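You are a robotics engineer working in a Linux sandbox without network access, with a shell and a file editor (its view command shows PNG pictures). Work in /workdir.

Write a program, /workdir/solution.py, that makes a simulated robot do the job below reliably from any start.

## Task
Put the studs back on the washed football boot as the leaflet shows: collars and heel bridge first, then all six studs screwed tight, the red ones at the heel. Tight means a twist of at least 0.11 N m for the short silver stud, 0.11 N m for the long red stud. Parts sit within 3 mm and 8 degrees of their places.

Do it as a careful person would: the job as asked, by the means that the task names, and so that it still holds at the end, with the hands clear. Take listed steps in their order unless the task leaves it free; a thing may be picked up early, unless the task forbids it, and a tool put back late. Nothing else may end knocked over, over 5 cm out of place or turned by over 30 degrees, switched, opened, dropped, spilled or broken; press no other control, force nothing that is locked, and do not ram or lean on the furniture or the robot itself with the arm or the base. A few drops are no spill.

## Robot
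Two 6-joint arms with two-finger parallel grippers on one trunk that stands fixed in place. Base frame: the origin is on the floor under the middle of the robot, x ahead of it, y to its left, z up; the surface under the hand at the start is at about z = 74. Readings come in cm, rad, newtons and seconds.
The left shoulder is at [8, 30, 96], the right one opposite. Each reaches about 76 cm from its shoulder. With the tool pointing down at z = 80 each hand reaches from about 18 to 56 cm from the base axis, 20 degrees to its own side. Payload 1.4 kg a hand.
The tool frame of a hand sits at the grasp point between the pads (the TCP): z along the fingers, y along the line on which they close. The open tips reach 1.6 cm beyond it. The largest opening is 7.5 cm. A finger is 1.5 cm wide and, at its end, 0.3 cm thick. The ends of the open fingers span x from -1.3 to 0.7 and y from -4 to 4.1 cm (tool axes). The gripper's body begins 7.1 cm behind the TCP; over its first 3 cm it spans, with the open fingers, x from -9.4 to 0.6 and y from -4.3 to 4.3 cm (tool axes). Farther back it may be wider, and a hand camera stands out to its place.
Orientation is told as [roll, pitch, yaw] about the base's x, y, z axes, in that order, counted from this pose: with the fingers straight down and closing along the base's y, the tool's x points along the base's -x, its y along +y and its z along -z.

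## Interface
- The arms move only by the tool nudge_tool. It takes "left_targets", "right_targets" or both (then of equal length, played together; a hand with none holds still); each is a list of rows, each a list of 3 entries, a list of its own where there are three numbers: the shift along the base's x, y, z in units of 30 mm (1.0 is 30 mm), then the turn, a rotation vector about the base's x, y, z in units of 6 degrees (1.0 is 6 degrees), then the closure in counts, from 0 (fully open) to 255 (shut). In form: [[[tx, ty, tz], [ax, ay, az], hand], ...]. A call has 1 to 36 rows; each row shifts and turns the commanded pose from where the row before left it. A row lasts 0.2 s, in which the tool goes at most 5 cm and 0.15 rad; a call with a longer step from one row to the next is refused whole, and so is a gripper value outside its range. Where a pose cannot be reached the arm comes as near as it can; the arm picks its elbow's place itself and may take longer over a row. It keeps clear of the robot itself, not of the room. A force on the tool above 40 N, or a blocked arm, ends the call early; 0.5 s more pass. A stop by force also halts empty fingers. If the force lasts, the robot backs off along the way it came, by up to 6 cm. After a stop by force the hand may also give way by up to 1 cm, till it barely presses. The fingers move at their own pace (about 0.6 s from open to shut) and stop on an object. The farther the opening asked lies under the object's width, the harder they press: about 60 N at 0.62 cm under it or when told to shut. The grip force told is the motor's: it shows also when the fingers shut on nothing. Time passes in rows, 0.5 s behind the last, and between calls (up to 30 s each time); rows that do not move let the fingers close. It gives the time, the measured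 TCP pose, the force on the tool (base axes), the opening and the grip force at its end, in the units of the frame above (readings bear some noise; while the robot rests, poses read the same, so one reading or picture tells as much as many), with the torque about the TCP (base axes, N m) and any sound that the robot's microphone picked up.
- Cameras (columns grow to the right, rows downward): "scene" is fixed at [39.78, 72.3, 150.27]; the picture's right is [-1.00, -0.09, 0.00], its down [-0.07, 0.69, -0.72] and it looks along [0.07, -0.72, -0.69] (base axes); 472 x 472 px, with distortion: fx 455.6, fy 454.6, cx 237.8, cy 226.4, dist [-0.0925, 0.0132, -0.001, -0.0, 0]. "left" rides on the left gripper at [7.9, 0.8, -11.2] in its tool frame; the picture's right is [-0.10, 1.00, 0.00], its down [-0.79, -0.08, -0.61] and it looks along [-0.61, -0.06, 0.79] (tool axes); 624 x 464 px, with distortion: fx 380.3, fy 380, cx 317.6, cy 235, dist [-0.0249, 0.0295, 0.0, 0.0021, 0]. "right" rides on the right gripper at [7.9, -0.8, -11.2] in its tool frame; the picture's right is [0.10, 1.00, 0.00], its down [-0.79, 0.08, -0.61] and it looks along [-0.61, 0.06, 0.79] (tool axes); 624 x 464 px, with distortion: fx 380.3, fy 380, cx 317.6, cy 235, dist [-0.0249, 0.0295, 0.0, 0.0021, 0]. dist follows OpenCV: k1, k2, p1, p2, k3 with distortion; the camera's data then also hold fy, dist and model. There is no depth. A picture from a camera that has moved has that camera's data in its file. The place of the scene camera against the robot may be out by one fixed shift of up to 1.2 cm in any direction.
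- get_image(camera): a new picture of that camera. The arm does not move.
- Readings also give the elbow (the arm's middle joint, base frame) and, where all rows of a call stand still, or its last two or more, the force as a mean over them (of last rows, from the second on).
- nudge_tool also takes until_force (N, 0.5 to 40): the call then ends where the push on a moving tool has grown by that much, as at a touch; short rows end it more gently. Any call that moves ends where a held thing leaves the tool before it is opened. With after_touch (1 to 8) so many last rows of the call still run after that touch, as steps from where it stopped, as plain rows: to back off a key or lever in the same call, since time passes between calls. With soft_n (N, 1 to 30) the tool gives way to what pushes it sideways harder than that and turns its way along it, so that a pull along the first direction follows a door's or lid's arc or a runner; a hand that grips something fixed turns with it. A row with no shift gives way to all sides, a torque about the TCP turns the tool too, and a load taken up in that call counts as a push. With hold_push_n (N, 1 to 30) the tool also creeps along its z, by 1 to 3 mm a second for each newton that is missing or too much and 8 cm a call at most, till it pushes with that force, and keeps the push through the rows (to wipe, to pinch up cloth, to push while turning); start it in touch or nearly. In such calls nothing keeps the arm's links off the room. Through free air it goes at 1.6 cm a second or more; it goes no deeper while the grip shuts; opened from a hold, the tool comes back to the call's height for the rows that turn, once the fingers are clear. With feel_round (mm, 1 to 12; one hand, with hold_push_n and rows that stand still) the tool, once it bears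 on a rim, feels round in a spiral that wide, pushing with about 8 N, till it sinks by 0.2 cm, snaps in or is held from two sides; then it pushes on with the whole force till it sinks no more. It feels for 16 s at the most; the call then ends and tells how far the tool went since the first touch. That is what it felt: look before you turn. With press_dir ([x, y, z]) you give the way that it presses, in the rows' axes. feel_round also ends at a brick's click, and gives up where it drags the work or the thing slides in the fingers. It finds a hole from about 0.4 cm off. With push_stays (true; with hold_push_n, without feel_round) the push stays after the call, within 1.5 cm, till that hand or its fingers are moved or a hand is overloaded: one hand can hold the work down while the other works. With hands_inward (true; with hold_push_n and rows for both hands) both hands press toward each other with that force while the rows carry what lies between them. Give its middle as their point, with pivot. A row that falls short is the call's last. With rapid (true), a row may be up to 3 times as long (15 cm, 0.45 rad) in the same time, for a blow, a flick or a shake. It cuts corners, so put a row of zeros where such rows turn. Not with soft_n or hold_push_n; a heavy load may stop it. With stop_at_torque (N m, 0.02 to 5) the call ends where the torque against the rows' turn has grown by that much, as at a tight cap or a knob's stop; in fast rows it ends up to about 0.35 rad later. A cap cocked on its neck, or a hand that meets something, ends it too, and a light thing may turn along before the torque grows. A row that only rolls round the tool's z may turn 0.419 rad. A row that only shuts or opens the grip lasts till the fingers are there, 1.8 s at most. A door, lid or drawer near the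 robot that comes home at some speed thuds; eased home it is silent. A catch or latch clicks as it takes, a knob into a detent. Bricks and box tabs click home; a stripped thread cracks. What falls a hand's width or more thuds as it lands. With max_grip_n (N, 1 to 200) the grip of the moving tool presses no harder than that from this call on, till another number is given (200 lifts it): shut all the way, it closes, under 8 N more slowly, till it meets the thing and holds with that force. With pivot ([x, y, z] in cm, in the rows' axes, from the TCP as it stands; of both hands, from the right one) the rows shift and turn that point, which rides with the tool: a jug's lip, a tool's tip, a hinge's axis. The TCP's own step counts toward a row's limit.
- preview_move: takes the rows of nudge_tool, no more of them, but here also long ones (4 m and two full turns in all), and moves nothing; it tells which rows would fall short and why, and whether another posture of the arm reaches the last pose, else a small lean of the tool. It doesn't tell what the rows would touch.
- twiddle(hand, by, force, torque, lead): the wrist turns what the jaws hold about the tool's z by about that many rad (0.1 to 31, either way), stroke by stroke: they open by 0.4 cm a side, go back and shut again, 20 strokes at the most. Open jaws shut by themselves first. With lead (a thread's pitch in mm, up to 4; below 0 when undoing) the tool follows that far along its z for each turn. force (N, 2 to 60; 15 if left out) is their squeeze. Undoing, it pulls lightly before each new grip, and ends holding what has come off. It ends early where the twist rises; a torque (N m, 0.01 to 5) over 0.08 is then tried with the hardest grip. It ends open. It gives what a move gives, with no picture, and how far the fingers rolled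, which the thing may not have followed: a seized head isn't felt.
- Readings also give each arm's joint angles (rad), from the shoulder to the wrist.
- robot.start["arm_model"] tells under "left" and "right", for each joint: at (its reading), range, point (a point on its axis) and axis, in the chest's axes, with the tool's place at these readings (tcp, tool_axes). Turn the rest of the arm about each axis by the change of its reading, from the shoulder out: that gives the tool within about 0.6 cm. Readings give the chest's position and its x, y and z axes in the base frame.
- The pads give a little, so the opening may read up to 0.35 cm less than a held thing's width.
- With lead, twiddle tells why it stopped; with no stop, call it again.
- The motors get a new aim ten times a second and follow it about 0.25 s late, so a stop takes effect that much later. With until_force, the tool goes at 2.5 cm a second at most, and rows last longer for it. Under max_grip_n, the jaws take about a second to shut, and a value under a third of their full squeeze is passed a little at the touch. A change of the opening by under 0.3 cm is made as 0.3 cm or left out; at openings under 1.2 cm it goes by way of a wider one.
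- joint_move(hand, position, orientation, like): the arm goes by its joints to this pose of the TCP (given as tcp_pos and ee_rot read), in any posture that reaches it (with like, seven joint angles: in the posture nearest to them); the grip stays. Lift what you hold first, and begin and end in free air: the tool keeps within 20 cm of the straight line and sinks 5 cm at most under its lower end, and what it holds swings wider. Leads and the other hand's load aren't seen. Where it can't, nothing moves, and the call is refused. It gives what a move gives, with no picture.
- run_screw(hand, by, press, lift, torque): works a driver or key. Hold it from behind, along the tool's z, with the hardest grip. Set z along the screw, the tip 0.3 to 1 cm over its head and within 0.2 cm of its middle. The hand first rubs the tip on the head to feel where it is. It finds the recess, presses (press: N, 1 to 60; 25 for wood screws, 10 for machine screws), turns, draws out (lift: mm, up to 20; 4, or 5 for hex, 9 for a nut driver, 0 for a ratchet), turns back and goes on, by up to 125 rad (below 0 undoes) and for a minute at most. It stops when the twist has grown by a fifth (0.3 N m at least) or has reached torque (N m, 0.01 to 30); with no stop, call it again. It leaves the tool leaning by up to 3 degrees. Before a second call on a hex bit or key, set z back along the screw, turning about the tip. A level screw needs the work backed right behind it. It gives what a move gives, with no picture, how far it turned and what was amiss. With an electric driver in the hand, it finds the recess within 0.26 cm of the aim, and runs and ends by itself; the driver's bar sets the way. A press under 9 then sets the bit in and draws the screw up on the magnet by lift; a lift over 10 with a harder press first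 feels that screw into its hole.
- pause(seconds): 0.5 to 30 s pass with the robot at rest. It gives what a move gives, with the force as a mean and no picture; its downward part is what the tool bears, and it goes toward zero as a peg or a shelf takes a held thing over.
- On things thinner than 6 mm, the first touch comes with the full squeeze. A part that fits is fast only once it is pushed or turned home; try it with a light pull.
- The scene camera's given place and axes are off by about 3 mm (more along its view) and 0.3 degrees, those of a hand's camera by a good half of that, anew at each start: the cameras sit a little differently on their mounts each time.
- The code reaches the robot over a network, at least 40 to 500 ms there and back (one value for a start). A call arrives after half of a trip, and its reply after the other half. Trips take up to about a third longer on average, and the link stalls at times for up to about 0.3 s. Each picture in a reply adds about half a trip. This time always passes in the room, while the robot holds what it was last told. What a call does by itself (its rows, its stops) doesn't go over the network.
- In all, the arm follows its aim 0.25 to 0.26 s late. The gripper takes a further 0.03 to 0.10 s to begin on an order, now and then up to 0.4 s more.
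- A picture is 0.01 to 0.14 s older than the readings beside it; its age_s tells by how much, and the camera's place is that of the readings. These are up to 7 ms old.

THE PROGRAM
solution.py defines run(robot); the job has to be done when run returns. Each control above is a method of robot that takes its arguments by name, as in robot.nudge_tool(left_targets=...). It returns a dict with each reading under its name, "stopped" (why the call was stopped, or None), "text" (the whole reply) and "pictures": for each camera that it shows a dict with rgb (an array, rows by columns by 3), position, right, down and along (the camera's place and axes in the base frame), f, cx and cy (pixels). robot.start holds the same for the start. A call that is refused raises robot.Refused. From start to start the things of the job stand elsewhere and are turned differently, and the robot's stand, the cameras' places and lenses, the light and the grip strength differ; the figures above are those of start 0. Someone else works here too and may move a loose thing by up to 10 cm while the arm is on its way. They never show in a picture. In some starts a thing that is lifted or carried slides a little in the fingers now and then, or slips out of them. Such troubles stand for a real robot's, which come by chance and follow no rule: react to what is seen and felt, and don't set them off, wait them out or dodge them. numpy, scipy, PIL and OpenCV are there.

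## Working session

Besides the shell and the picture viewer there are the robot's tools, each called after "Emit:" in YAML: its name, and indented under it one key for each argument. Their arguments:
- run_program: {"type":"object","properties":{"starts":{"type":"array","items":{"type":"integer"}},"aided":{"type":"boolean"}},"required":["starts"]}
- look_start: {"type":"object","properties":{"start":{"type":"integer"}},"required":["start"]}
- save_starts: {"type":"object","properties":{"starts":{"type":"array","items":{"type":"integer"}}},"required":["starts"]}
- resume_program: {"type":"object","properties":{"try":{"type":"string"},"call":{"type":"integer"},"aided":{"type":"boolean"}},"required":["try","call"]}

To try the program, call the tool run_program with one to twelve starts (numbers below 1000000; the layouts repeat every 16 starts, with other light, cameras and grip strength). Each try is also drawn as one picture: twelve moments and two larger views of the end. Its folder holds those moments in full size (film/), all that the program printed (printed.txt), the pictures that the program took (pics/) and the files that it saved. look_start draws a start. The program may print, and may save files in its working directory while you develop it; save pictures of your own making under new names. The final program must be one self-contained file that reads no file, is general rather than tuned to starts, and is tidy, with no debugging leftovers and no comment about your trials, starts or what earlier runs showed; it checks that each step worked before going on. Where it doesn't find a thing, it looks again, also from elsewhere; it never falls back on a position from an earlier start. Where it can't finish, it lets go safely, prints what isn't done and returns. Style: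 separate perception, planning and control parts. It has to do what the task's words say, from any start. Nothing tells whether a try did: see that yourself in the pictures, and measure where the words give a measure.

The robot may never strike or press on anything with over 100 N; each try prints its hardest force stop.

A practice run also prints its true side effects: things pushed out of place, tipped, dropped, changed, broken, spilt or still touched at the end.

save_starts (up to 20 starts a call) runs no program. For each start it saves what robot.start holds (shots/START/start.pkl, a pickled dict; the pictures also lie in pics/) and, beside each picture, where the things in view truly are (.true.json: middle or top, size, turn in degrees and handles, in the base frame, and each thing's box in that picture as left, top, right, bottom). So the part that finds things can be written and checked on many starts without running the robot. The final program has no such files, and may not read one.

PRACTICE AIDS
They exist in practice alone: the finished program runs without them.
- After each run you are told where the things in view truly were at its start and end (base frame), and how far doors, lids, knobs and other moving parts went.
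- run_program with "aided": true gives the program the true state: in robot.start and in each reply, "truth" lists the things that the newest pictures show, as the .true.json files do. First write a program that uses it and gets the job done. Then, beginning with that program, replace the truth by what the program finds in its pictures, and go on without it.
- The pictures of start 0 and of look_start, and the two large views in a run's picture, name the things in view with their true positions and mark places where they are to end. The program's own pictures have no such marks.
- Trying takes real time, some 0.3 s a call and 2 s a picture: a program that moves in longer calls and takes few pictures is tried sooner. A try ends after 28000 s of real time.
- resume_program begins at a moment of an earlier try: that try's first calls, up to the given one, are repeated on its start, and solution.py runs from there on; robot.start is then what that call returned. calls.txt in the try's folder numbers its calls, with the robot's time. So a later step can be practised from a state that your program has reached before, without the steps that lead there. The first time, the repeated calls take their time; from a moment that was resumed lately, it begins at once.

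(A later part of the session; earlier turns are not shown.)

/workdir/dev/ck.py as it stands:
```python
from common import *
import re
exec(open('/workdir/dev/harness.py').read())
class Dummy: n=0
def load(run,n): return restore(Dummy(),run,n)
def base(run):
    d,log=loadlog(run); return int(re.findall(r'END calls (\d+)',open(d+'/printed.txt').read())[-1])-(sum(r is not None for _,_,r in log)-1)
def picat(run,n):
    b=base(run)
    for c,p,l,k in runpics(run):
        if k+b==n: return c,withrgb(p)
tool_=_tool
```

```bash
cd /workdir; cat src/f_room.py src/h_arm.py
```

```text
# =============================================================================
# Perception: what stands where
# =============================================================================

SEATED = [0.03, 0.03, 0.02, 0, 0, 0]        # how well a part's place is known once it is home


class Part(Thing):
    """A collar, bridge or stud; its holder is a hand, the block, the boot, or None on the table."""

    def __init__(self, belief, kind, pose, spread, holder=None):
        super().__init__(belief, pose, spread, SHAPES[kind], holder)
        self.kind, self.tight = kind, False

    def put(self, pose, spread, holder=None):
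        super().put(pose, spread, holder)
        self.parts = (HELD_SHAPES if isinstance(holder, Hand) else SHAPES)[self.kind]

    def rest(self, place, yaw, spread):
        """It lies on the table, at about this place."""
        self.put(resting(self.kind, place, yaw), [spread, spread, 0, 0, 0, 0.15 * (self.kind == "bridge")])

    @property
    def middle(self):
        return self.pose.apply(self.parts[-1][0].middle)


class Room:
    """All that has been found so far."""

    def __init__(self, belief):
        self.belief = belief
        self.platform = Thing(belief, Pose(), np.zeros(6), [(PLATFORM, Pose())])
        self.boot = self.leaflet = self.block = None
        self.leaflet_score, self.parts, self.oriented, self.dismissed = 0.0, [], set(), []

    def things(self):
        return [thing for thing in (self.platform, self.boot, self.leaflet, self.block) if thing] + self.parts

    def held_by(self, holder):
        return [part for part in self.parts if part.holder is holder]

    def loose(self, kind):
        return [part for part in self.parts if part.kind == kind and part.holder in (None, self.block)]

    def fitted(self, kind, socket):
        """The part of this kind that is on a socket of the boot, or None."""
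        return next((part for part in self.held_by(self.boot)
                     if part.kind == kind and level_gap(part.local.p, socket) < 1), None)

    def forget(self, part):
        self.parts = [other for other in self.parts if other is not part]

    def study(self, view):
        """Take in whatever a wide view shows."""
        self.spot_boot(view)
        if self.boot:
            self.spot_leaflet(view)
            self.spot_block(view)
            self.spot_parts(view)

    def spot_boot(self, view):
        """Find the boot by its sockets, or, once a camera has done so, follow their outlines."""
        if view.camera in self.oriented:
            self.fit_boot(view)
            return
        found = find_sockets(view)
        if not found:
            return
        pose, numbers, pixels = found
        boot = self.boot or Thing(self.belief, pose, [5, 5, 0.2, 0, 0, 0.2],
                                  [(BOSS, Pose(socket)) for socket in SOCKETS] + [(BOOT, Pose())])
        prior = self.belief.state
        view.tie(boot, SOCKETS[numbers] + BOSS.middle, pixels)
        if sum(share > 0.5 for share in view.fit(boot)[boot]) < 3:
            self.belief.restore(prior)
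        else:
            self.boot = boot
            self.oriented.add(view.camera)

    def fit_boot(self, view, *others):
        return view.fit(self.boot, *self.held_by(self.boot), *others)

    def spot_leaflet(self, view):
        if self.leaflet_score < 0.9 or view.camera.holder is None:
            pose, score = find_leaflet(view, self.boot.pose.apply(BOOT_MIDDLE), [self.boot])
            if score > np.clip(self.leaflet_score, 0.7, 0.9):
                self.leaflet, self.leaflet_score = Thing(self.belief, pose, np.zeros(6), [(LEAFLET, Pose())]), score

    def spot_block(self, view):
        pose = find_block(view, self.boot.pose.apply(BOOT_MIDDLE), 50, [self.platform, self.boot, self.leaflet])
        if not pose:
            return False
        if not (self.block and level_gap(pose.p, self.block.pose.p) < 2.5 and view.fit(self.block)[self.block]):
            self.parts = [part for part in self.parts if not self.block or part.holder is not self.block]
            self.block = Thing(self.belief, pose, [1, 1, 0, 0, 0, 0.12], [(BLOCK, Pose())])
            if not view.fit(self.block)[self.block]:
                return False
        self.read_holes(view)
        return True

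    def read_holes(self, view):
        """Note which kind of stud stands in each of the block's holes."""
        free = view.free([self.platform, self.boot, self.leaflet])
        for hole in BLOCK_HOLES:
            kind = stud_at(view, free, self.block.pose.apply(hole))
            known = [part for part in self.held_by(self.block) if level_gap(part.local.p, hole) < 1]
            if kind and [part.kind for part in known] != [kind]:
                self.parts = [part for part in self.parts if part not in known]
                if kind in SHAPES:
                    self.parts.append(Part(self.belief, kind, Pose(hole), [0.03] * 3 + [0] * 3, self.block))

    def spot_parts(self, view):
        """Note the parts that lie on the table; gives those that this view shows."""
        covers = [thing for thing in self.things() if thing not in self.held_by(None)]
        seen = []
        for sighting in find_parts(view, self.boot.pose.apply(BOOT_MIDDLE), 56, covers):
            if any(kind == sighting.kind and level_gap(place, sighting.place) < 1.5 for kind, place in self.dismissed):
                continue
            known = [part for part in self.held_by(None) if part.kind == sighting.kind and part not in seen
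                     and level_gap(part.pose.p, sighting.place) < 3.5]
            part = min(known, key=lambda part: level_gap(part.pose.p, sighting.place), default=None)
            if not part:
                part = Part(self.belief, sighting.kind, Pose(), np.zeros(6))
                self.parts.append(part)
            part.rest(sighting.place, sighting.bearing, 0.6)
            seen.append(part)
        return seen

    def sits_at(self, view, part, place):
        """Whether a collar or the bridge shows at a place on the boot; a miss along the line of sight tells nothing."""
        part.put(place, [0.3] * 3 + [0.02] * 3, self.boot)
        shows = bool(self.fit_boot(view)[part])
        centres = np.array([offset.apply(shape.middle) for shape, offset in part.parts])
        seen, wanted = part.pose.apply(centres), (self.boot.pose @ place).apply(centres)
        sight = seen - view.camera.pose.p
        part.put(place, SEATED, self.boot)
        return shows and np.all(np.linalg.norm(np.cross(seen - wanted, sight), axis=1) < 0.27 * np.linalg.norm(sight, axis=1))

    def refit_held(self, view, part):
        """Follow a part that has slid in the fingers, which it does mostly downward."""
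        if view.agreement(part) < 0.5:
            down = part.holder.pose.R[2] * [-1, 0, -1]
            spread = np.array([0.1, 0.02, 0.1, 0.01, 0.06, 0.01]) * (0.25 if part.kind in STUD_FACETS else 1)
            view.fit_widely([part], part.slot, spread, np.r_[0.3 * down, 0, 0, 0])

    def refit(self, view, part, doubt=20 * DEG):
        """Fit a resting part, whose heading may be out by the doubt; tells whether it is there."""
        if part.holder or part.kind not in STUD_FACETS:
            things = [part.holder, *self.held_by(part.holder)] if part.holder else [part]
            return any(view.fit(*things).values()) or view.fit_widely(things, view.camera.holder.drift, 6 * Hand.DRIFT)
        yaws = bearing(part.pose.R[:, 2]) + np.arange(-doubt, doubt, 8 * DEG)
        score, yaw, pixel = match_stud(view, part.kind, part.pose.apply(HEX_MIDDLE), yaws)
        there = score > 0.2 + 0.03 * doubt          # the more headings are tried, the better a chance match gets
        if there:
            part.nominal = part.nominal.turned(rot_z(yaw - bearing(part.pose.R[:, 2])), part.nominal.apply(HEX_MIDDLE))
            view.tie(part, [HEX_MIDDLE], pixel, noise=1.5)
        return there

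# =============================================================================
# Control: one arm
# =============================================================================

SHUT = 255


class Mishap(Exception):
    """A step did not work."""


class Slip(Mishap):
    """What a hand held has left its fingers."""


def closure_for(width):
    return int(round(np.clip(SHUT * (1 - width / 7.5), 0, SHUT)))


def straight_path(start, end, step=2.5):
    twist = start.twist_to(end)
    count = int(max(np.linalg.norm(twist[:3]) / step, np.linalg.norm(twist[3:]) / 0.145)) + 1
    return [start.twisted(twist * k / count) for k in range(1, count + 1)]


def joint_path(model, q_start, q_end, step=3.5):
    poses = [model.forward(q_start + (q_end - q_start) * k / 12) for k in range(13)]
    twists = np.array([a.twist_to(b) for a, b in zip(poses, poses[1:])])
    count = int(12 * max(np.linalg.norm(twists[:, :3], axis=1).max() / step,
                         np.linalg.norm(twists[:, 3:], axis=1).max() / 0.125)) + 1
    return [model.forward(q_start + (q_end - q_start) * k / count) for k in range(1, count + 1)]


class Arm:
    """Moves one tool to true poses; aim is the pose that the motors were last told."""

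    def __init__(self, rig, side):
        self.rig, self.side, self.model = rig, side, ARMS[side]
        self.hand = Hand(rig.belief, side)
        self.hand.read(rig.robot.start)
        self.aim, self.closure = self.hand.reading, closure_for(self.hand.width)
        self.mount = self.hand.reading.inverse() @ Picture(rig.robot.start["pictures"][side]).told
        self.camera = Thing(rig.belief, self.mount, [0.2] * 3 + [0.002] * 3, holder=self.hand)
        self.gripper = Thing(rig.belief, Pose(), np.zeros(6), holder=self.hand)

    def play(self, aims, **options):
        """One call with aims as rows; gives why it stopped, if it did."""
        rows = []
        for aim in aims:
            step = self.aim.twist_to(aim)
            rows.append([list(step[:3] / 3), list(step[3:] / (6 * DEG)), self.closure])
            self.aim = aim
        reply = self.rig.robot.nudge_tool(**{self.side + "_targets": rows}, **options)
        self.rig.absorb(reply)
        if not (reply["stopped"] or "out of reach" in reply["text"]):
            return None
        shortfall, self.aim = np.linalg.norm(self.aim.p - self.hand.reading.p), self.hand.reading
        return reply["stopped"] or ("out of reach" if shortfall > 2 else None)

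    def pace(self, aim):
        """The longest step of a row; a stretched arm goes slowly, or it would ring."""
        return np.clip(0.6 * self.model.spare_reach(self.model.solve(aim)), 0.5, 4.5)

    def send(self, aims, closure=None):
        """Go through aims; where a held thing only shifts in the fingers, grip it again and go on."""
        self.closure = self.closure if closure is None else closure
        aims, shifts = [self.model.attainable(aim) for aim in aims], 0
        while aims:
            aims = [aim for leg in zip([self.aim, *aims], aims) for aim in straight_path(*leg, self.pace(leg[1]))]
            stop = self.play(aims[:36])
            if stop and "left the tool" in stop and shifts < 5:
                row = int(re.search(r"\d+", stop)[0]) if "row" in stop else len(aims[:36])
                self.play([self.aim])
                aims, shifts = aims[row - 1:], shifts + 1
            elif stop:
                raise Mishap(f"the {self.side} arm stopped: {stop}")
            else:
                aims = aims[36:]
            if self.closure == SHUT and not self.holding:
                raise Slip(f"the {self.side} hand is empty")

    @property
    def holding(self):
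        return self.closure == SHUT and self.hand.width > 0.25

    def swing(self, q, closure=None):
        self.send(joint_path(self.model, self.model.solve(self.aim), q), closure)

    def shift(self, shift, step=2.5):
        self.send(straight_path(self.aim, self.aim.shifted(shift), step))

    def open(self, width):
        self.send([self.aim], closure_for(width))

    def shut(self, force):
        self.closure = SHUT
        if self.play([self.aim], max_grip_n=force):
            self.play([self.aim])
        return self.hand.width

    def trim(self, miss):
        """Move the aim by a twist, and on through the swing joint's play."""
        lever = np.cross(UP, self.hand.pose.p - self.model.base)
        aside = miss[:3] @ lever / np.linalg.norm(lever)
        play = lever * (self.hand.slack + np.sign(aside) * self.hand.PLAY) * (abs(aside) > 0.04)
        step = np.clip(np.linalg.norm(miss[:3]) / 3, 0.35, 1.5)
        self.send(straight_path(self.aim, self.aim.twisted(miss + np.r_[play, 0, 0, 0]), step))

    def settle(self, pose, level=0.1, height=0.15, tries=5):
        """Trim the aim till the tool rests at the pose, in spite of friction and play."""
        for k in range(tries):
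            miss = self.hand.pose.twist_to(pose)
            if np.hypot(*miss[:2]) < level and abs(miss[2]) < height:
                break
            self.trim(miss * [1, 1, 1, 0.6, 0.6, 0.6] * (1 if k < 2 else 0.7))
            if np.linalg.norm(self.hand.reading.p - self.aim.p) > 2.2:
                self.relax()
                raise Mishap(f"something is in the way of the {self.side} hand")

    @property
    def ahead(self):
        return np.cross(self.hand.pose.R[:, 1], UP)

    @property
    def lag(self):
        """How far the tool stays above its aim; it grows with what the tool presses on."""
        return self.hand.reading.p[2] - self.aim.p[2]

    def lower(self, pose, free, beyond=0.4):
        """Go down toward a pose till the tool bears on something; steer only while more than free above it."""
        sunk = 1.0
        while self.lag < (0.75 if sunk < 0.1 else 1.5) and self.hand.pose.p[2] > pose.p[2] - beyond:
            before = self.hand.pose.p
            steer = 0.7 * (pose.p - before) if before[2] - pose.p[2] > free else -0.08 * self.ahead * (self.lag > 0.3)
            self.trim(np.r_[steer[:2], -0.25, 0, 0, 0])
            sunk = before[2] - self.hand.pose.p[2]

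    def wiggle(self, size):
        """Let the aim circle once, so that what bears on a rim may slip in."""
        ahead, turns = self.ahead, np.linspace(0, 3 * np.pi, 13)
        self.send([self.aim.shifted(size * (np.sin(t) * ahead + 0.7 * np.cos(t) * np.cross(UP, ahead))) for t in turns]
                  + [self.aim])

    def relax(self):
        """Take back what the aim presses by."""
        self.shift((self.hand.reading.p - self.aim.p) * 0.7)

    def let_go(self):
        self.relax()
        self.open(self.hand.width + OPEN_BY)
        self.shift(3 * UP, step=1.0)


class Rig:
    """Both arms and all cameras."""

    def __init__(self, robot):
        self.robot, self.belief = robot, Belief()
        self.arms = [Arm(self, side) for side in SIDES]
        self.room = Room(self.belief)
        self.scene = Thing(self.belief, Picture(robot.start["pictures"]["scene"]).told, [0.7] * 3 + [0.005] * 3)

    def absorb(self, reply):
        for arm in self.arms:
            arm.hand.read(reply)

    def look(self, arm=None, reply=None):
        """A view from a hand's camera, taken once it is at rest, or from the scene camera."""
        name = arm.side if arm else "scene"
        picture = Picture((reply or self.robot.get_image(camera=name))["pictures"][name])
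        if arm and np.linalg.norm(picture.told.p - (arm.hand.reading @ arm.mount).p) > 0.3:
            self.absorb(self.robot.pause(seconds=1.0))
            picture = Picture(self.robot.get_image(camera=name)["pictures"][name])
        if arm:
            arm.hand.move_to(picture.told @ arm.mount.inverse())
            arm.gripper.parts = gripper_parts(arm.hand.width)
        spheres = np.vstack([other.hand.body(other.hand.q, hand_spheres(other.hand.width))
                             for other in self.arms if other is not arm])
        return View(picture, arm.camera if arm else self.scene, self.room, [arm.gripper] if arm else [], spheres)
```

```bash
cd /workdir; cat src/e_finding.py src/g_planning.py
```

```text
# =============================================================================
# Perception: finding things
# =============================================================================

Patch = namedtuple("Patch", "middle bearing length width window own surround whole")
Sighting = namedtuple("Sighting", "kind place bearing")
SEEN_SIZES = {"collar": ((1.6, 2.8), (0.8, 2.8)), "red stud": ((1.2, 3.2), (0.9, 2.4)),
              "bridge": ((5.0, 7.2), (1.5, 3.0)), "silver stud": ((1.1, 3.4), (0.5, 2.6))}


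class TopView:
    """A view redrawn from straight above on one level; clear marks the cells that nothing known hides."""

    def __init__(self, view, centre, half, scale, covers):
        self.scale, self.corner = scale, np.array(centre, float) - [half, half, 0]
        picture, camera, count = view.picture, view.camera.pose, int(2 * half)
        cells = (np.stack(np.meshgrid(np.arange(count), np.arange(count)), axis=-1) + 0.5) * scale - 0.5
        pixels = picture.project(camera, self.place(cells.reshape(-1, 2))).reshape(count, count, 2)
        pixels = cv2.resize(pixels.astype(np.float32), None, fx=scale, fy=scale)
        self.eye = camera.p
        self.clear = cv2.remap(view.free(covers), pixels, None, cv2.INTER_NEAREST) > 0
        self.rgb = cv2.remap(picture.rgb, pixels, None, cv2.INTER_LINEAR)
        self.grey = self.rgb.mean(axis=2)

    def place(self, cells):
        cells = np.atleast_2d(cells)
        return self.corner + np.c_[(cells + 0.5) / self.scale, np.zeros(len(cells))]

    def cell(self, points):
        return (np.asarray(points)[..., :2] - self.corner[:2]) * self.scale - 0.5

    def blurred(self, image, sigma):
        return cv2.GaussianBlur(np.float32(image), (0, 0), sigma * self.scale)

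    def typical(self, image, span):
        return cv2.medianBlur(np.clip(image, 0, 255).astype(np.uint8), int(span * self.scale) | 1).astype(np.float32)


def find_sockets(view):
    """The boot's pose, with the numbers and pixels of the brass sockets that show; None where it doesn't."""
    top = TopView(view, [45, 0, TABLE_Z + SEAT_HEIGHT + BOSS.middle[2]], 64, 5, ())
    red, green, blue = np.moveaxis(top.rgb, 2, 0)
    warmth = np.clip(red - blue - 5, 0, 60) * (top.clear & (red > green) & (green > blue))
    glint = top.blurred(warmth, 0.35) - top.blurred(warmth, 1.0)
    dark = top.typical(top.grey, 3.5) < 0.8 * np.median(view.picture.grey[view.picture.grey > 70])
    rows, columns = np.nonzero((glint == ndimage.maximum_filter(glint, 9)) & (glint > 2) & dark & top.clear)
    order = np.argsort(-glint[rows, columns])[:24]
    places = top.place(np.c_[columns, rows][order])
    spots, pattern = places[:, 0] + 1j * places[:, 1], SOCKETS[:, 0] + 1j * SOCKETS[:, 1]
    sole = box(np.linspace(-2, 2, 5), np.linspace(-20, 1, 22), (0,))
    plain = np.float32(top.clear & (top.grey < 1.4 * top.typical(top.grey, 3.5) + 5) & dark)
    best, result = 0.0, None
    for (i, j), (a, b) in itertools.product(itertools.permutations(range(len(spots)), 2),
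                                            ((0, 5), (1, 4), (0, 3), (1, 2), (2, 5), (3, 4))):
        turn = (spots[j] - spots[i]) / (pattern[b] - pattern[a])
        if not 0.82 < abs(turn) < 1.22:
            continue
        origin = spots[i] - turn * pattern[a]
        gaps = np.abs(origin + turn * pattern[:, None] - spots)
        seen = gaps.min(axis=1) < 0.8
        score = np.sum(1.2 - gaps.min(axis=1)[seen])
        if seen.sum() >= 4 and score > best:
            pose = Pose([origin.real, origin.imag, TABLE_Z + SEAT_HEIGHT], rot_z(np.angle(turn)))
            cells = top.cell(Pose(pose.p, abs(turn) * pose.R).apply(sole))
            if sample(plain, cells).mean() > 0.9 * max(sample(np.float32(top.clear), cells).mean(), 0.4):
                pixels = view.picture.project(view.camera.pose, places[gaps.argmin(axis=1)[seen]])
                best, result = score, (pose, np.flatnonzero(seen), pixels)
    return result


def find_leaflet(view, near, covers):
    """The pose of the leaflet that stands behind a point, told by its print, and a score up to 1."""
    picture, camera, free = view.picture, view.camera.pose, view.free(covers)
    blur = 0.7 * picture.focal[0] / (np.linalg.norm(camera.p - near) + 20)
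    light = cv2.GaussianBlur(picture.grey * free, (0, 0), blur) / (cv2.GaussianBlur(np.float32(free), (0, 0), blur) + 1e-3)

    def poses(guesses):
        return [Pose([*near[:2], TABLE_Z], rot_z(yaw)) @ Pose([behind, aside, 0]) for yaw, behind, aside in guesses]

    def scores(guesses):
        pixels = picture.project(camera, np.vstack([pose.apply(PAGE_POINTS) for pose in poses(guesses)]))
        u, v = np.rint(np.clip(pixels, 0, picture.size - 1)).astype(int).T.reshape(2, len(guesses), -1)
        seen = free[v, u].astype(float)
        count = seen.sum(axis=1, keepdims=True) + 1e-6
        a, b = ((x - np.sum(x * seen, axis=1, keepdims=True) / count) * seen for x in (light[v, u], PAGE_SHADES))
        likeness = np.sum(a * b, axis=1) / np.sqrt(np.sum(a * a, axis=1) * np.sum(b * b, axis=1) + 1e-6)
        return likeness * np.minimum(count[:, 0] / 170, 1)

    step = np.array([5 * DEG, 2.0, 2.0])
    guesses = box(bearing(near) + step[0] * np.arange(-9, 10), np.arange(6, 31, 2), np.arange(-24, 25, 2))
    for _ in range(4):
        step = step / 2
        best = guesses[np.argsort(-scores(guesses))[:4]]
        guesses = (best[:, None] + box(*[(-1, 0, 1)] * 3) * step).reshape(-1, 3)
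    return poses(best)[0], scores(best)[0]


def patches(top, mask, least):
    """Connected patches of a mask: middle, bearing, length, width and the patch's own cells and surround."""
    count, labels, stats, _ = cv2.connectedComponentsWithStats(np.uint8(mask))
    pad = int(1.5 * top.scale)
    for k in range(1, count):
        left, up, wide, high, area = stats[k]
        if area >= least * top.scale**2 and max(wide, high) < 25 * top.scale:
            window = np.s_[max(up - pad, 0):up + high + pad, max(left - pad, 0):left + wide + pad]
            own = ndimage.binary_fill_holes(labels[window] == k)
            rows, columns = np.nonzero(own)
            points = top.place(np.c_[columns + window[1].start, rows + window[0].start])
            spreads, axes = np.linalg.eigh(np.cov(points[:, :2].T))
            width, length = np.ptp(points[:, :2] @ axes, axis=0) + 1 / top.scale
            away = ndimage.distance_transform_edt(~own) / top.scale
            yield Patch(points.mean(axis=0), bearing(axes[:, 1]), length, width, window, own,
                        (away > 0.6) & (away < 1.4), top.clear[window][away < 0.4].mean())


def find_block(view, near, reach, covers):
    """The pose of the wooden block, where most of it shows."""
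    top = TopView(view, [*near[:2], TABLE_Z + BLOCK_HEIGHT * 0.6], reach + 8, 4, covers)
    red, green, blue = np.moveaxis(top.rgb, 2, 0)
    wood = np.uint8(top.clear & (red - blue > 0.25 * (red + 20)) & (red > 1.1 * green))
    wood = cv2.morphologyEx(wood, cv2.MORPH_CLOSE, np.ones((7, 7), np.uint8))
    best = None
    for patch in patches(top, wood, 70):
        _, (a, b), angle = cv2.minAreaRect(cv2.findNonZero(np.uint8(patch.own)))
        length, width = max(a, b) / top.scale, min(a, b) / top.scale
        if 11.5 < length < 17.5 and 7.2 < width < 12 and level_gap(patch.middle, near) < reach:
            best = Pose([*patch.middle[:2], TABLE_Z], rot_z(angle * DEG + (a < b) * np.pi / 2))
    return best


def stud_at(view, free, hole):
    """What stands in a hole of the block: a kind of stud or "nothing"; None where the view doesn't tell."""
    pixels = view.picture.project(view.camera.pose, hole + lathe((0.25, 0.7), (0.25, 0.9), (0.1, 1.0), sides=6))
    if sample(free, pixels).min() < 1:
        return None
    red, wood = (sample(view.picture.colour(hue)[0], pixels).mean() for hue in ("red", "wood"))
    return "red stud" if red > 0.5 else "nothing" if wood > 0.8 else "silver stud"


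def find_parts(view, near, reach, covers):
    """Sightings (kind, place, bearing) of the small parts that lie on the table."""
    top = TopView(view, [*near[:2], TABLE_Z + 0.6], reach + 6, 6, covers)
    if not top.clear.any():
        return []
    red, green, blue = np.moveaxis(top.rgb, 2, 0)
    table = np.median(top.grey[top.clear])
    ground = top.typical(np.where(top.clear, top.grey, table), 7)
    contrast = np.log((top.grey + 10) / (ground + 10)) * top.clear
    colourful = np.ptp(top.rgb, axis=2) > 0.25 * (top.grey + 20)
    bare = top.clear & ~colourful & (np.abs(contrast) < 0.15) & (np.abs(np.log((ground + 1) / table)) < 0.6)
    close = np.ones((5, 5), np.uint8)
    masks = {"collar": (green - blue > 0.3 * (green + 20)) & (green > 0.72 * red),
             "red stud": red - green > 0.4 * (red + 20),
             "bridge": (contrast > 0.17) & ~colourful,
             "silver stud": (np.abs(contrast) > 0.17) & ~colourful}
    sightings = []
    for kind, mask in masks.items():
        lengths, widths = SEEN_SIZES[kind]
        for patch in patches(top, cv2.morphologyEx(np.uint8(mask & top.clear), cv2.MORPH_CLOSE, close), 0.4):
            smear = 1.2 * level_gap(patch.middle, top.eye) / (top.eye[2] - TABLE_Z)
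            fits = lengths[0] < patch.length < lengths[1] + smear and widths[0] < patch.width < widths[1] + smear / 2
            alone = bare[patch.window][patch.surround].sum() / max(top.clear[patch.window][patch.surround].sum(), 1)
            glints = kind != "silver stud" or contrast[patch.window][patch.own].max() > 0.25
            if (fits and glints and patch.whole > (0.7 if kind == "collar" else 0.97) and alone > (0.7 if kind in STUD_FACETS else 0.35)
                    and level_gap(patch.middle, near) < reach and smear < 2.6
                    and all(level_gap(patch.middle, other.place) > (3.2 if other.kind == "bridge" else 1.8) for other in sightings)):
                sightings.append(Sighting(kind, patch.middle * [1, 1, 0] + TABLE_Z * UP, patch.bearing))
    return sightings


def draw_stud(view, kind, pose, corner, size):
    """A stud with each facet in a shade of its own, as the view would show it on a square of pixels."""
    image, camera = np.zeros((size, size), np.float32), view.camera.pose
    eye, light = pose.local(camera.p), (0.7 * UP + 0.5 * camera.R[:, 0]) @ pose.R
    for k in (0, 1, 2) if eye[2] > 0 else (2, 1, 0):
        hull = STUD_FACETS[kind][k]
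        corners = np.int32(np.rint(8 * (view.picture.project(camera, pose.apply(hull.points)) - corner)))
        front = hull.equations @ [*eye, 1] > 0
        shades = (2.5, 1, 1)[k] + (0.3, 0.8, 0.3)[k] * hull.equations[:, :3] @ light
        for triangle, shade in zip(hull.simplices[front], shades[front]):
            cv2.fillConvexPoly(image, corners[triangle], shade, shift=3)
    return image


def edge_directions(image, sigma, faint):
    """Two channels that tell how the edges run, whichever of their sides is the lighter one."""
    down, right = np.gradient(cv2.GaussianBlur(image, (0, 0), sigma))
    slope = sigma * (right + 1j * down)
    doubled = slope**2 / (np.abs(slope)**2 + faint**2)
    return np.dstack([doubled.real, doubled.imag]).astype(np.float32)


def match_stud(view, kind, place, yaws):
    """A stud that lies near a place: its likeness up to 1, the yaw of its head, and the pixel of its hexagon."""
    picture, camera = view.picture, view.camera.pose
    scale = picture.focal[0] / np.linalg.norm(place - camera.p)
    pixel, half, reach = np.rint(picture.project(camera, place)), int(1.8 * scale), int(1.2 * scale)
    sigma = max(0.04 * scale, 0.7)
    light, free = (cv2.getRectSubPix(np.float32(image), (2 * (half + reach) + 1,) * 2, tuple(pixel[0])) for image in
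                   (np.log(picture.grey + 20) + (kind == "red stud") * picture.colour("red")[0], view.free([])))
    window = edge_directions(light, sigma, 0.03) * free[..., None]
    trials = []
    for yaw, roll in itertools.product(yaws, np.arange(0, 60, 15) * DEG):
        drawn = draw_stud(view, kind, resting(kind, place, yaw) @ Pose(R=rot_z(roll)), pixel - half, 2 * half + 1)
        shift, score = peak(cv2.matchTemplate(window, edge_directions(drawn, sigma, 0.05), cv2.TM_CCORR_NORMED))
        trials.append((score, yaw, picture.project(camera, place) + shift))
    return max(trials, key=lambda trial: trial[0])

# =============================================================================
# Planning: grips, viewpoints and routes
# =============================================================================

Grip = namedtuple("Grip", "tool width merit")        # the tool's pose in the frame of the part
Stance = namedtuple("Stance", "score tool way")      # the way leads up from the tool's pose
Transfer = namedtuple("Transfer", "score arm part grip goal")
TIP_LIFT = 0.25
OPEN_BY = 1.7
HEX_WIDTH = 1.4
SCREW_OPENING = 2.9


def lying(pose):
    return pose.R[2, 2] < 0.5


def on_table(pose):
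    return pose.p[2] < TABLE_Z + 1.5


def grips_for(kind, pose, exact):
    """The ways to take a part that rests like this; exact ones leave no doubt how it lies in the fingers."""
    frame, best_tilt, tilts = Pose(), 33, (15, 25, 33, 40, 45, 50, 53)
    if kind == "collar":
        spots = [((0, 0), 0, 2.1, 0.0)]
    elif kind == "bridge":
        spots = [((-0.2, 0), yaw, 1.2, -0.01 * abs(yaw)) for yaw in ((0,) if exact else (0, -15, 15))]
        if not exact:
            spots += [((-2, 0), yaw, 2.1, -0.1 - 0.005 * abs(yaw)) for yaw in (0, -15, 15, -30, 30)]
            spots += [((0, 0), 90, 6.0, -0.35)]
    elif lying(pose):
        frame = resting(kind, (0, 0), 0).inverse().shifted([-TABLE_Z, 0, 0])
        spots = [((0.12, 0), 0, HEX_WIDTH, -0.2)]
        if exact:
            best_tilt, tilts = -10, (-26, -18, -10, -3)
        else:
            length = np.ptp(np.vstack([hull.points for hull in STUD_FACETS[kind]])[:, 2])
            spots = [((0, 0), side + yaw, HEX_WIDTH, -0.2 - 0.008 * abs(yaw)) for side in (0, 180) for yaw in (0, -12, 12, -24, 24)]
            spots += [((length / 2 - SHANK_LENGTH - HEX_MIDDLE[2], 0), yaw, length, -0.5) for yaw in (90, -90)]
    else:
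        spots = [((0, 0), 0, HEX_WIDTH, 0.0)]
    if not exact:
        tilts += (0, -15, -30)
    return [Grip(frame @ pinch([*spot, TIP_LIFT], yaw * DEG, tilt * DEG), width, merit - 0.004 * abs(tilt - best_tilt))
            for spot, yaw, width, merit in spots for tilt in tilts]


def like_poses(kind, pose):
    """The poses in which a part looks as it does in this one."""
    turns = np.arange(0, 360, 360 if lying(pose) else 180 if kind == "bridge" else 10) * DEG
    return [Pose(pose.p, pose.R @ rot_z(turn)) for turn in turns]


def load_spheres(part):
    xs = (-2, 0, 2) if part.kind == "bridge" else (0,)
    return np.c_[part.local.apply([[x, 0, 0.3] for x in xs]), np.full(len(xs), 1.2)]


def off_radial(arm, pose):
    """The angle by which the hand is turned from the arm's own direction."""
    return wrap(bearing(pose.R[:, 1]) - np.pi / 2 - bearing(pose.p - arm.model.base))


class Planner:
    """Plans for the room as it is believed to be now; the ignored things are no obstacles."""

    def __init__(self, room, *ignored):
        self.room, self.comforts = room, {}
        things = [thing for thing in room.things() if not isinstance(thing.holder, Hand)]
        self.solids = [solid for thing in things if thing not in ignored for solid in thing.solids()]

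    def gaps(self, spheres):
        """Each sphere's distance from the nearest obstacle."""
        flat = spheres.reshape(-1, 4)
        gaps = flat[:, 2] - TABLE_Z
        for shape, pose in self.solids:
            local = pose.local(flat[:, :3])
            near = np.linalg.norm(local - shape.middle, axis=1) < shape.radius + 4 + flat[:, 3]
            if near.any():
                gaps[near] = np.minimum(gaps[near], shape.distance(local[near]))
        return (gaps - flat[:, 3]).reshape(spheres.shape[:-1])

    def comfort(self, arm, pose, width, room=0.0):
        """1 where the arm takes the pose with ease and keeps clear, below 0 where it can't."""
        key = (arm.side, pose.p.tobytes(), pose.R.tobytes(), width, room)
        if key not in self.comforts:
            q = arm.model.solve(pose)
            q = arm.hand.joints_for(pose) if arm.model.ease(q) > -0.4 else q
            comfort = min(arm.model.ease(q), 1.0)
            if comfort > 0:
                spheres = arm.hand.body(q, hand_spheres(width))
                wanted = np.minimum(0.35 + 0.08 * np.linalg.norm(spheres[:, :3] - pose.apply(FINGER_END), axis=1), 2.5)
                comfort = min(comfort, np.min((self.gaps(spheres) - room) / wanted))
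            self.comforts[key] = comfort
        return self.comforts[key]

    def stance(self, arm, kind, pose, grip, taking=False):
        """The best way to hold a part at a pose with this grip; from the table it may be taken at a slant."""
        best = Stance(0.0, None, UP)
        tools = sorted((like @ grip.tool for like in like_poses(kind, pose)), key=lambda tool: abs(off_radial(arm, tool)))
        for tool, slant in itertools.product(tools, (0, 1) if taking and on_table(pose) else (0,)):
            cost, comfort = 0.1 * (abs(off_radial(arm, tool)) + slant), 1.0
            way = UP - slant * np.cross(tool.R[:, 1], UP)
            for height, leeway in ((0, 1), (3.5, 2), (1.7, 2)):
                if comfort - cost > best.score:
                    comfort = min(comfort, leeway * self.comfort(arm, tool.shifted(height * way), grip.width + OPEN_BY))
            if comfort - cost > best.score:
                best = Stance(comfort - cost, tool, way)
        return best

    def transfer(self, arms, part, start, goal, least=0.0):
        """The best way to bring a part from one pose to another with one grip, or None."""
        best, grips = None, grips_for(part.kind, start, exact=not on_table(goal))
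        for arm, grip in itertools.product(arms, sorted(grips, key=lambda grip: -grip.merit)):
            score = 1.0
            for pose in (start, goal):
                if score + grip.merit > (best.score if best else -1) and score > least:
                    score = min(score, self.stance(arm, part.kind, pose, grip, pose is start).score)
            if score > least and score + grip.merit > (best.score if best else -1):
                best = Transfer(score + grip.merit, arm, part, grip, goal)
        return best

    def free_spots(self, kind):
        """Poses in which a part can rest on the open table in front of the boot."""
        boot = self.room.boot.pose
        for x, y in itertools.product((-15, -21, -27), (-9, 3, -21, 15)):
            place = boot.apply([x, y, 0])
            if self.gaps(np.array([[*place[:2], TABLE_Z + 9, 0], [*place[:2], TABLE_Z + 5, 0]])).min() > 4.9:
                for yaw in range(0, {"collar": 30, "bridge": 180}.get(kind, 360), 30):
                    yield resting(kind, place, yaw * DEG)

    def detour(self, arms, part, goal):
        """A first transfer to a spot on the table from which a second one reaches the goal, or None."""
        best = Transfer(-1.0, None, part, None, None)
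        for spot in self.free_spots(part.kind) if part.holder is None else ():
            second = self.transfer(arms, part, spot, goal)
            first = second and second.score > best.score and self.transfer(arms, part, part.pose, spot)
            if first and min(first.score, second.score) > best.score:
                best = first._replace(score=min(first.score, second.score))
            if best.score > 0.7:
                break
        return best if best.arm else None

    def in_sight(self, eye, point):
        return not any(shape.blocks(pose.local(eye), pose.local([point]), 0.3)[0]
                       for shape, pose in self.solids if shape.radius > 10)

    def viewpoint(self, arm, point, distance, turn=0.0, tilt=15 * DEG):
        """A pose from which the hand's camera sees the point below the fingers, and its score."""
        best = (0.0, None)
        choices = box(np.arange(-80, 81, 20) * DEG, np.arange(0, 51, 10) * DEG, distance * np.array([1, 1.2, 1.5, 2]))
        costs = np.abs(choices - [turn, tilt, distance]) @ [0.25, 0.3, 0.5 / distance]
        for cost, (yaw, lean, reach) in zip(np.sort(costs), choices[np.argsort(costs)]):
            if 2 - cost <= best[0]:
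                break
            R = tool_rotation(bearing(point - arm.model.base) + yaw, lean)
            eye = point - reach * R @ [-0.4, 0, 0.917]
            pose = Pose(eye - R @ arm.mount.p, R)
            comfort = self.comfort(arm, pose, 7.5, room=2.5) if self.in_sight(eye, point) else -1
            if comfort > 0 and 1 + comfort - cost > best[0]:
                best = (1 + comfort - cost, pose)
        return best

    def first_twist(self, arm, axis):
        """Poses that turn the tool clockwise round an upright axis: by 10 degrees, and on as far as there is room."""
        poses = [arm.hand.pose.turned(rot_z(-k * 5 * DEG), axis) for k in range(13)]
        return poses[:3] + list(itertools.takewhile(
            lambda pose: min(self.comfort(arm, pose.shifted(lift * UP), SCREW_OPENING) for lift in (0, 2)) > 0.5, poses[3:]))

    def sweep(self, arm, point, width):
        """The best stroke round an upright axis through a point: score, tilt, first and last yaw."""
        best = (0.0, None, None, None)
        yaws = bearing(point - arm.model.base) + np.arange(-75, 76, 7.5) * DEG
        for tilt in np.array([33, 40, 46, 52, 58]) * DEG:
            comfort = np.array([self.comfort(arm, pinch(point, yaw, tilt), width) for yaw in yaws])
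            for steps, gain in ((16, 1.0), (14, 0.9), (8, 0.55), (6, 0.45), (4, 0.1), (2, 0.02)):
                worst = np.lib.stride_tricks.sliding_window_view(comfort, steps + 1).min(axis=1)
                scores = gain * np.minimum(worst / 0.6, 1) * (1 - 0.01 * np.abs(np.arange(len(worst)) + steps / 2 - 10))
                k = scores.argmax()
                if scores[k] * (1 - 0.1 * tilt) > best[0]:
                    best = (scores[k] * (1 - 0.1 * tilt), tilt, yaws[k + steps], yaws[k])
        return best

    def stopovers(self, arm, q):
        """Postures above, behind and beside a given one, for getting to it or away from it."""
        pose, swing = arm.model.forward(q), rot_z(q[0])
        shifts = [[-back, 0, lift] for lift in (4, 9, 16, 24) for back in (0, 5, 12, 22)]
        shifts += [[-back, aside, lift] for back, lift in ((0, 2), (6, 8)) for aside in (-5, 5)] + [[-6, 0, 1.5]]
        poses = [pose.shifted(swing @ shift) for shift in shifts]
        poses += [Pose(arm.model.base + swing @ [out, 0, 5], tool_rotation(q[0], tilt * DEG)) for out, tilt in ((22, 8), (36, 25))]
        return [q] + [q for q in map(arm.model.solve, poses) if arm.model.ease(q) > 0.3]

    def route(self, arm, goal, spheres):
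        """Postures that lead the hand, given as spheres, to a pose; None where there is no clear way."""
        ends = [arm.hand.q, arm.hand.joints_for(goal)]
        bodies = [arm.hand.body(q, spheres) for q in ends]
        end_gaps = [self.gaps(body) for body in bodies]
        known = {}

        def clear(a, b, margin):
            """Whether a leg keeps the margin, which sets in gradually from the route's ends."""
            key = (a.tobytes(), b.tobytes())
            if key not in known:
                path = np.array([arm.hand.body(q, spheres) for q in np.linspace(a, b, int(length(a, b) / 2.5) + 2)])
                known[key] = self.gaps(path), [np.linalg.norm((path - body)[..., :3], axis=2) for body in bodies]
            gaps, ways = known[key]
            wanted = np.minimum(*[gap - 0.3 + 0.1 * margin * way for gap, way in zip(end_gaps, ways)])
            return np.all(gaps >= np.minimum(wanted, margin))

        def length(a, b):
            return np.linalg.norm((a - b) * [50, 45, 35, 22, 18, 9])

        ways = [(ends[0], a, b, ends[1]) for a, b in itertools.product(*[self.stopovers(arm, q) for q in ends])]
        ways.sort(key=lambda way: sum(length(a, b) + 5 * (a is not b) for a, b in zip(way, way[1:])))
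        for margin, way in itertools.product((2.5, 1.6, 0.9), ways):
            if clear(*way[:2], margin) and clear(*way[2:], margin) and clear(*way[1:3], margin):
                return [b for a, b in zip(way, way[1:]) if a is not b]
        return None
```

```bash
cd /workdir; cat dev/build.sh dev/full.py dev/harness.py dev/ed.py; cat dev/lying.py; cat dev/t53.py
```

```text
#!/bin/bash
cd /workdir; cat src/[a-y]_*.py dev/harness.py "dev/$1" > solution.py; python -c "import ast;ast.parse(open('/workdir/solution.py').read())"
def main(robot):
    trace(2); job=Job(robot)
    try: job.work()
    finally: checkpoint(job,'end')

# ---- development harness (not part of the final program) ----
import pickle as _pickle, traceback as _tb, sys as _sys, os as _os, time as _time
np.set_printoptions(precision=2, suppress=True, linewidth=200)
class Log:
    def __init__(s, robot):
        s.robot=robot; s.start=robot.start; s.Refused=robot.Refused; s.n=0; s.last=robot.start; s.npic=0
        s.log=[('start',{},s.strip(robot.start))]
    def strip(s,r):
        r=dict(r); r['pictures']={c:{k:v for k,v in p.items() if k!='rgb'} for c,p in (r.get('pictures') or {}).items()}; return r
    def __getattr__(s,name):
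        f=getattr(s.robot,name)
        def call(**kw):
            r=f(**kw); s.log.append((name,kw,s.strip(r))); s.n+=1
            if 'left_tcp_pos' in r: s.last=r
            return r
        return call
    def note(s,name,**kw): s.log.append((name,kw,None))
    def save(s): _pickle.dump(s.log,open('log.pkl','wb'))
_R=None
_T=None
def say(*a):
    global _T
    _T=_T or open('trace.txt','w')
    print(_R.n if _R else '-',*a,file=_T,flush=True)
def show(arm,tag=''):
    h=arm.hand; e=arm.aim.twist_to(h.reading)
    say(tag,arm.side[0],'p',h.pose.p,'lag',e[:3],'F',h.force,'w',h.width)
def run(robot):
    global _R
    _R=robot=Log(robot)
    try: main(robot)
    except Exception: _tb.print_exc(file=_sys.stdout)
    finally: robot.save(); say('END calls',robot.n); print('END calls',robot.n,'time',robot.last['time_s'],'cpu %.0f'%_time.process_time())
_NM={'collar':'collar','bridge':'bridge','red stud':'red','silver stud':'silver'}
def truth(name,near):
    for n,kw,r in _R.log[::-1]:
        if r and r.get('truth'):
            T=[t for t in r['truth'] if name in t['name'] and level_gap(t['centre'],near)<3]
            if T: t=min(T,key=lambda t:level_gap(t['centre'],near)); return (t['centre'],t['yaw'],t['tilt'])
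class _Pick(_pickle.Pickler):
    def persistent_id(s,o):
        if isinstance(o,Log): return 'robot'
        if isinstance(o,type) and globals().get(o.__name__) is o: return 'g:'+o.__name__
        return _NAMES.get(id(o))
class _Unpick(_pickle.Unpickler):
    def persistent_load(s,k): return s.robot if k=='robot' else _OBJS[k] if k in _OBJS else globals().get(k[2:],SILVER_HEAD)
_OBJS={'o:'+k:v for k,v in list(globals().items()) if isinstance(v,Shape)}; _OBJS.update({'a:'+k:v for k,v in ARMS.items()}); _NAMES={id(v):k for k,v in _OBJS.items()}
def checkpoint(state,tag=''):
    with open('ck_%d.pkl'%_R.n,'wb') as f: _Pick(f).dump(state)
    say('CHECKPOINT',tag,'t=%.0f'%_R.last['time_s'])
def restore(robot,run,n):
    run=run.replace('_','_start') if 'start' not in run else run
    import glob
    with open(glob.glob('/workdir/runs/%s*/ck_%d.pkl'%(run,n))[0],'rb') as f:
        u=_Unpick(f); u.robot=robot; robot.n=n; return u.load()
def _wrap(cls,name,before=None,after=None):
    f=getattr(cls,name)
    def g(*a,**k):
        if before: before(*a,**k)
        r=f(*a,**k)
        if after: after(r,*a,**k)
        return r
    setattr(cls,name,g)
def _tool(p): return '%s y%.0f t%.0f'%(p.p,(bearing(p.R[:,1])-np.pi/2)/DEG,np.arctan2(-p.R[2,0],-p.R[2,2])/DEG)
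def _draw(v,things,tag):
    im=np.clip(v.picture.rgb,0,255).astype(np.uint8).copy()
    for t in things:
        for part in t.parts:
            if part[0].hue or isinstance(t,Part):
                o=v.outline(t,part)
                if o:
                    for u in o.pixels: im[int(round(u[1])),int(round(u[0]))]=(0,255,255)
    cv2.imwrite('fit_%04d.jpg'%_R.n,im[::-1,::-1,::-1] if v.camera.holder else im[...,::-1],[cv2.IMWRITE_JPEG_QUALITY,92])
_W=[]
def trace(level=1):
    _wrap(Job,'do',before=lambda j,step:checkpoint(j,str(step)))
    _wrap(Job,'choose',after=lambda r,*a:r and say('choose %.2f'%r.score,r.arm.side,r.part.kind,r.part.pose.p,'grip',_tool(r.part.pose@r.grip.tool),'to',r.goal.p))
    _wrap(Mishap,'__init__',before=lambda m,*a:say('MISHAP',*a,' '.join(_W[-20:]),_W.clear() or ''))
    _wrap(Room,'study',after=lambda r,room,v:say('study',room.boot and room.boot.pose.p,'leaf %.2f'%room.leaflet_score,room.block and room.block.pose.p,[(p.kind[:3],*np.round(p.pose.p[:2]).astype(int).tolist()) for p in room.parts if p.holder is not room.boot]))
    _wrap(Arm,'lower',after=lambda r,arm,pose,*a,**k:show(arm,'lowered %s'%(np.array([arm.ahead,np.cross(UP,arm.ahead),UP])@(arm.hand.pose.p-pose.p))))
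    _wrap(Fitter,'take',after=lambda r,f,arm,part,grip:say('took',arm.hand.width,part.local.p-grip.tool.inverse().p))
    _wrap(Planner,'sweep',after=lambda r,p,arm,*a:say('sweep',arm.side,'%.2f'%r[0],r[1] and np.degrees(r[1:])))
    _wrap(Wrench,'tighten',before=lambda w:_W.clear(),after=lambda r,w:say('tight',truth(_NM[w.part.kind],w.part.pose.p),'strokes',sum(x[0]=='|' for x in _W),' '.join(x.split()[1][1:] for x in _W if x[0]=='|'),'::',' '.join(_W[-22:]),_W.clear() or ''))
    _wrap(Wrench,'grip',after=lambda r,w:_W.append('|%d z%+.1f %.2f'%(_R.n,w.arm.hand.pose.p[2]-w.at(w.first).p[2],w.arm.hand.width)))
    _wrap(Wrench,'arc',after=lambda r,w,*a:w.arm.closure==255 and _W.append('%.2f'%w.arm.hand.width))
    _wrap(Fitter,'catches',after=lambda r,f,arm,*a:show(arm,'catches %s'%r))
    _wrap(Fitter,'start_stud',after=lambda r,f,arm,part,socket:say('started',truth(_NM[part.kind],part.pose.p)))
    _wrap(Fitter,'seat',after=lambda r,f,arm,part,place:say('seated',part.pose.p,truth(_NM[part.kind],part.pose.p)))
    _wrap(View,'fit',after=lambda r,v,*t:_draw(v,t,''))
    _wrap(Room,'refit',after=lambda r,room,v,part,*a:(not part.holder and 'stud' in part.kind and _draw(v,[part],''),say(' refit',r,part.kind,part.pose.p,'h%.0f'%(bearing(part.pose.R[:,1])/DEG-90))))
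    if level>1:
        _wrap(View,'fit',after=lambda r,v,*t:say(' fit',' | '.join(' '.join('%s%.2f'%(getattr(k,'kind',k.parts[0][0].hue)[:2],x) for x in xs) for k,xs in r.items() if xs)))
        _wrap(View,'agreement',after=lambda r,v,t:say(' agree %.2f'%r))
        _wrap(Planner,'route',after=lambda r,p,arm,goal,s:say(' route',arm.side[0],r and len(r),_tool(goal)))
        _wrap(Arm,'shut',after=lambda r,arm,f:(f!=SCREW_FORCE or not 1.2<r<1.6) and show(arm,' shut'))
        _wrap(Arm,'play',after=lambda r,arm,*a,**k:(r or 'out of reach' in _R.last['text']) and show(arm,' STOP '+(r or 'out of reach')[:70]))
def sub(f,a,b,count=1):
    import glob
    f=glob.glob('/workdir/src/%s*.py'%f)[0]; s=open(f).read()
    assert s.count(a)>=1,(f,a[:60]); assert count!=1 or s.count(a)==1,('many',f,a[:60])
    open(f,'w').write(s.replace(a,b))
def between(f,a,b,new):
    import glob
    f=glob.glob('/workdir/src/%s*.py'%f)[0]; s=open(f).read()
    i=s.index(a); j=s.index(b,i) if b else len(s)
    open(f,'w').write(s[:i]+new+s[j:])
def main(robot):
    trace(2); job=Job(robot); room,scout,fitter=job.room,job.scout,job.fitter
    rng=np.random.default_rng(int(np.asarray(robot.start['pictures']['scene']['rgb']).sum())%100000)
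    def snapit(v,part,tag):
        v.picture.maps={}
        tr=[t for t in robot.log[-1][2].get('truth') or [] if 'stud' in t['name'] and 'collar' not in t['name'] and t['centre'][2]<74.9]
        with open('snap_%04d.pkl'%robot.n,'wb') as f: _Pick(f).dump((v,tag,part,tr))
    _wrap(Room,'refit',before=lambda room,v,part,*a:part.holder is None and 'stud' in part.kind and snapit(v,part,a))
    scout.get_ready()
    def lying_ones(): return [p for p in room.held_by(None) if 'stud' in p.kind]
    def once():
        for _ in range(3):
            parts=lying_ones() or scout.search(lying_ones,room.boot.pose.apply([-15,-15,0]))
            if not parts: raise Mishap('none')
            part=parts[0]; planner=Planner(room,part); spots=list(planner.free_spots(part.kind))
            def plan():
                for k in order:
                    t=Planner(room,part).transfer(scout.ready_arms(),part,part.pose,spots[k],0.15)
                    if t and t.score>0.3: return t
            order=rng.permutation(len(spots))[:40]
            t=plan()
            if not t: raise Mishap('no plan')
            if not scout.sight(part,t.arm): continue
            if EXTRA:
                for turn in (-35,35):
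                    v=scout.look_at(part.middle,18,[t.arm],turn=turn*DEG)
                    if v: snapit(v,part,'near')
            t=plan()
            if not t: raise Mishap('no plan')
            fitter.take(t.arm,part,t.grip); fitter.set_down(t.arm,part,t.goal); return
    for k in range(ROUNDS): job.persist(once)
exec(open("/workdir/dev/pb.py").read())
from multiprocessing import Pool
def one(f):
    v,a,part,tr=unsnap(f)
    if not tr: return
    p=part.pose.apply(HEX_MIDDLE); true=(tr[0]['yaw']-90)*DEG
    yaws=np.arange(0,360,8)*DEG
    S=np.array([match_stud(v,part.kind,p,[y])[0] for y in yaws]); off=np.abs(wrap(yaws-true))
    d=np.linalg.norm(v.camera.pose.p-p)
    return f.split('/')[-2][-3:]+f[-9:-4],'near' if a=='near' else 'far' if a and a[0]>1 else 'last' if a else 'over',d,S[off<20*DEG].max(),S[off>40*DEG].max(),wrap(yaws[S.argmax()]-true)/DEG,wrap(yaws[np.where(off<30*DEG,S,0).argmax()]-true)/DEG
R=[r for r in Pool(8).map(one,sorted(glob.glob('/workdir/runs/040*/snap_*.pkl'))) if r]
for k in ('far','near','over','last'):
    A=np.array([r[2:] for r in R if r[1]==k])
    print(k,len(A),'dist %.0f'%A[:,0].mean(),'true score',np.percentile(A[:,1],[0,10,50]),'margin',np.percentile(A[:,1]-A[:,2],[0,10,50]),'wrong',np.sum(np.abs(A[:,3])>30),'|err|',np.percentile(np.abs(A[:,4]),[50,90,100]))
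for r in R:
    if r[3]-r[4]<0.03: print(r[:2],np.round(r[2:],2))
```

```bash
cd /workdir/dev; python t53.py 2>&1 | tail -50; cat pb.py; ls /workdir/runs | tail -30
```

```text
far 36 dist 28 true score [0.25 0.29 0.36] margin [-0.22 -0.02  0.08] wrong 5 |err| [ 4. 10. 14.]
near 72 dist 21 true score [0.19 0.27 0.37] margin [-0.28  0.01  0.11] wrong 7 |err| [ 2.  8. 14.]
over 36 dist 17 true score [0.18 0.27 0.37] margin [-0.24  0.01  0.11] wrong 3 |err| [ 2.   7.5 23. ]
last 36 dist 15 true score [0.19 0.29 0.38] margin [-0.19 -0.01  0.09] wrong 5 |err| [2.  4.5 8. ]
('129_0165', 'last') [15.06  0.39  0.37  0.    0.  ]
('133_0068', 'last') [14.79  0.32  0.31  1.    1.  ]
('133_0129', 'far') [ 26.71   0.25   0.38 174.   -10.  ]
('133_0131', 'near') [  21.88    0.25    0.4  -170.     14.  ]
('133_0133', 'near') [  21.76    0.23    0.38 -178.     -2.  ]
('133_0137', 'over') [  16.47    0.24    0.34 -178.      6.  ]
('133_0140', 'last') [ 14.97   0.19   0.28 174.    -2.  ]
('133_0166', 'far') [ 27.19   0.25   0.47 177.     1.  ]
('133_0168', 'near') [ 27.     0.25   0.44 169.     1.  ]
('133_0170', 'near') [ 18.03   0.23   0.52 177.     1.  ]
('133_0172', 'over') [ 17.     0.18   0.42 177.   -23.  ]
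('133_0175', 'last') [ 15.23   0.31   0.48 177.     1.  ]
('133_0198', 'far') [  27.      0.26    0.3  -179.     -3.  ]
('133_0200', 'near') [  21.94    0.19    0.38 -179.     -3.  ]
('133_0203', 'near') [  18.4     0.25    0.31 -179.      5.  ]
('133_0205', 'over') [  16.6     0.25    0.46 -179.    -19.  ]
('133_0208', 'last') [  15.07    0.35    0.54 -179.     -3.  ]
('142_0032', 'last') [  15.26    0.28    0.3  -178.      6.  ]
('142_0057', 'far') [27.37  0.32  0.3  -2.   -2.  ]
('142_0065', 'over') [16.44  0.25  0.24  6.    6.  ]
('142_0073', 'last') [ 15.71   0.32   0.33 176.     0.  ]
('142_0098', 'far') [27.3   0.35  0.32  0.    0.  ]
('142_0129', 'far') [ 27.03   0.35   0.35  70.   -10.  ]
('142_0206', 'last') [15.21  0.34  0.32 -4.   -4.  ]
('145_0097', 'far') [32.11  0.27  0.35 49.    9.  ]
('145_0100', 'near') [18.21  0.26  0.25 -7.   -7.  ]
('145_0102', 'near') [18.12  0.26  0.25 -7.   -7.  ]
('145_0133', 'near') [ 17.98   0.36   0.36  45.   -11.  ]
('149_0128', 'far') [32.89  0.31  0.3   0.    0.  ]
('149_0130', 'near') [36.19  0.29  0.29  8.    8.  ]
('149_0132', 'near') [36.22  0.32  0.3   0.    0.  ]
('149_0135', 'over') [15.98  0.35  0.33  0.    0.  ]
('149_0138', 'last') [14.96  0.36  0.33  0.    0.  ]
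('158_0055', 'far') [40.8   0.38  0.36  1.    1.  ]
('158_0154', 'far') [33.02  0.36  0.36  8.    8.  ]
exec(open("/workdir/dev/ck.py").read())
class Playback:
    Refused=RuntimeError
    def __init__(s,run):
        d,s.log=loadlog(run); s.start=dict(s.log[0][2]); s.k=0
        s.start['pictures']={c:withrgb(dict(p,file=d+'/pics/000_%s.png'%c)) for c,p in s.start['pictures'].items()}
        s.pics={n:p for c,p,l,n in runpics(run)}
    def __getattr__(s,name):
        def call(**kw):
            s.k+=1; nm,kw0,r=s.log[s.k]; assert nm==name,(s.k,nm,name)
            return dict(r,pictures={kw['camera']:withrgb(s.pics[s.k])}) if name=='get_image' else r
        return call
def snap(name,obj):
    with open('/tmp/snap/%s.pkl'%name,'wb') as f: _Pick(f).dump(obj)
def unsnap(path):
    with open(path,'rb') as f: u=_Unpick(f); u.robot=None; return u.load()
031_start126
031_start97
032_start200
032_start201
032_start202
032_start203
032_start204
032_start205
032_start206
032_start207
033_start202
034_start202
035_start202
036_start202
037_start202
038_start100
038_start101
038_start102
038_start103
038_start104
038_start96
038_start98
038_start99
039_start104
040_start129
040_start133
040_start142
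040_start145
040_start149
040_start158
```

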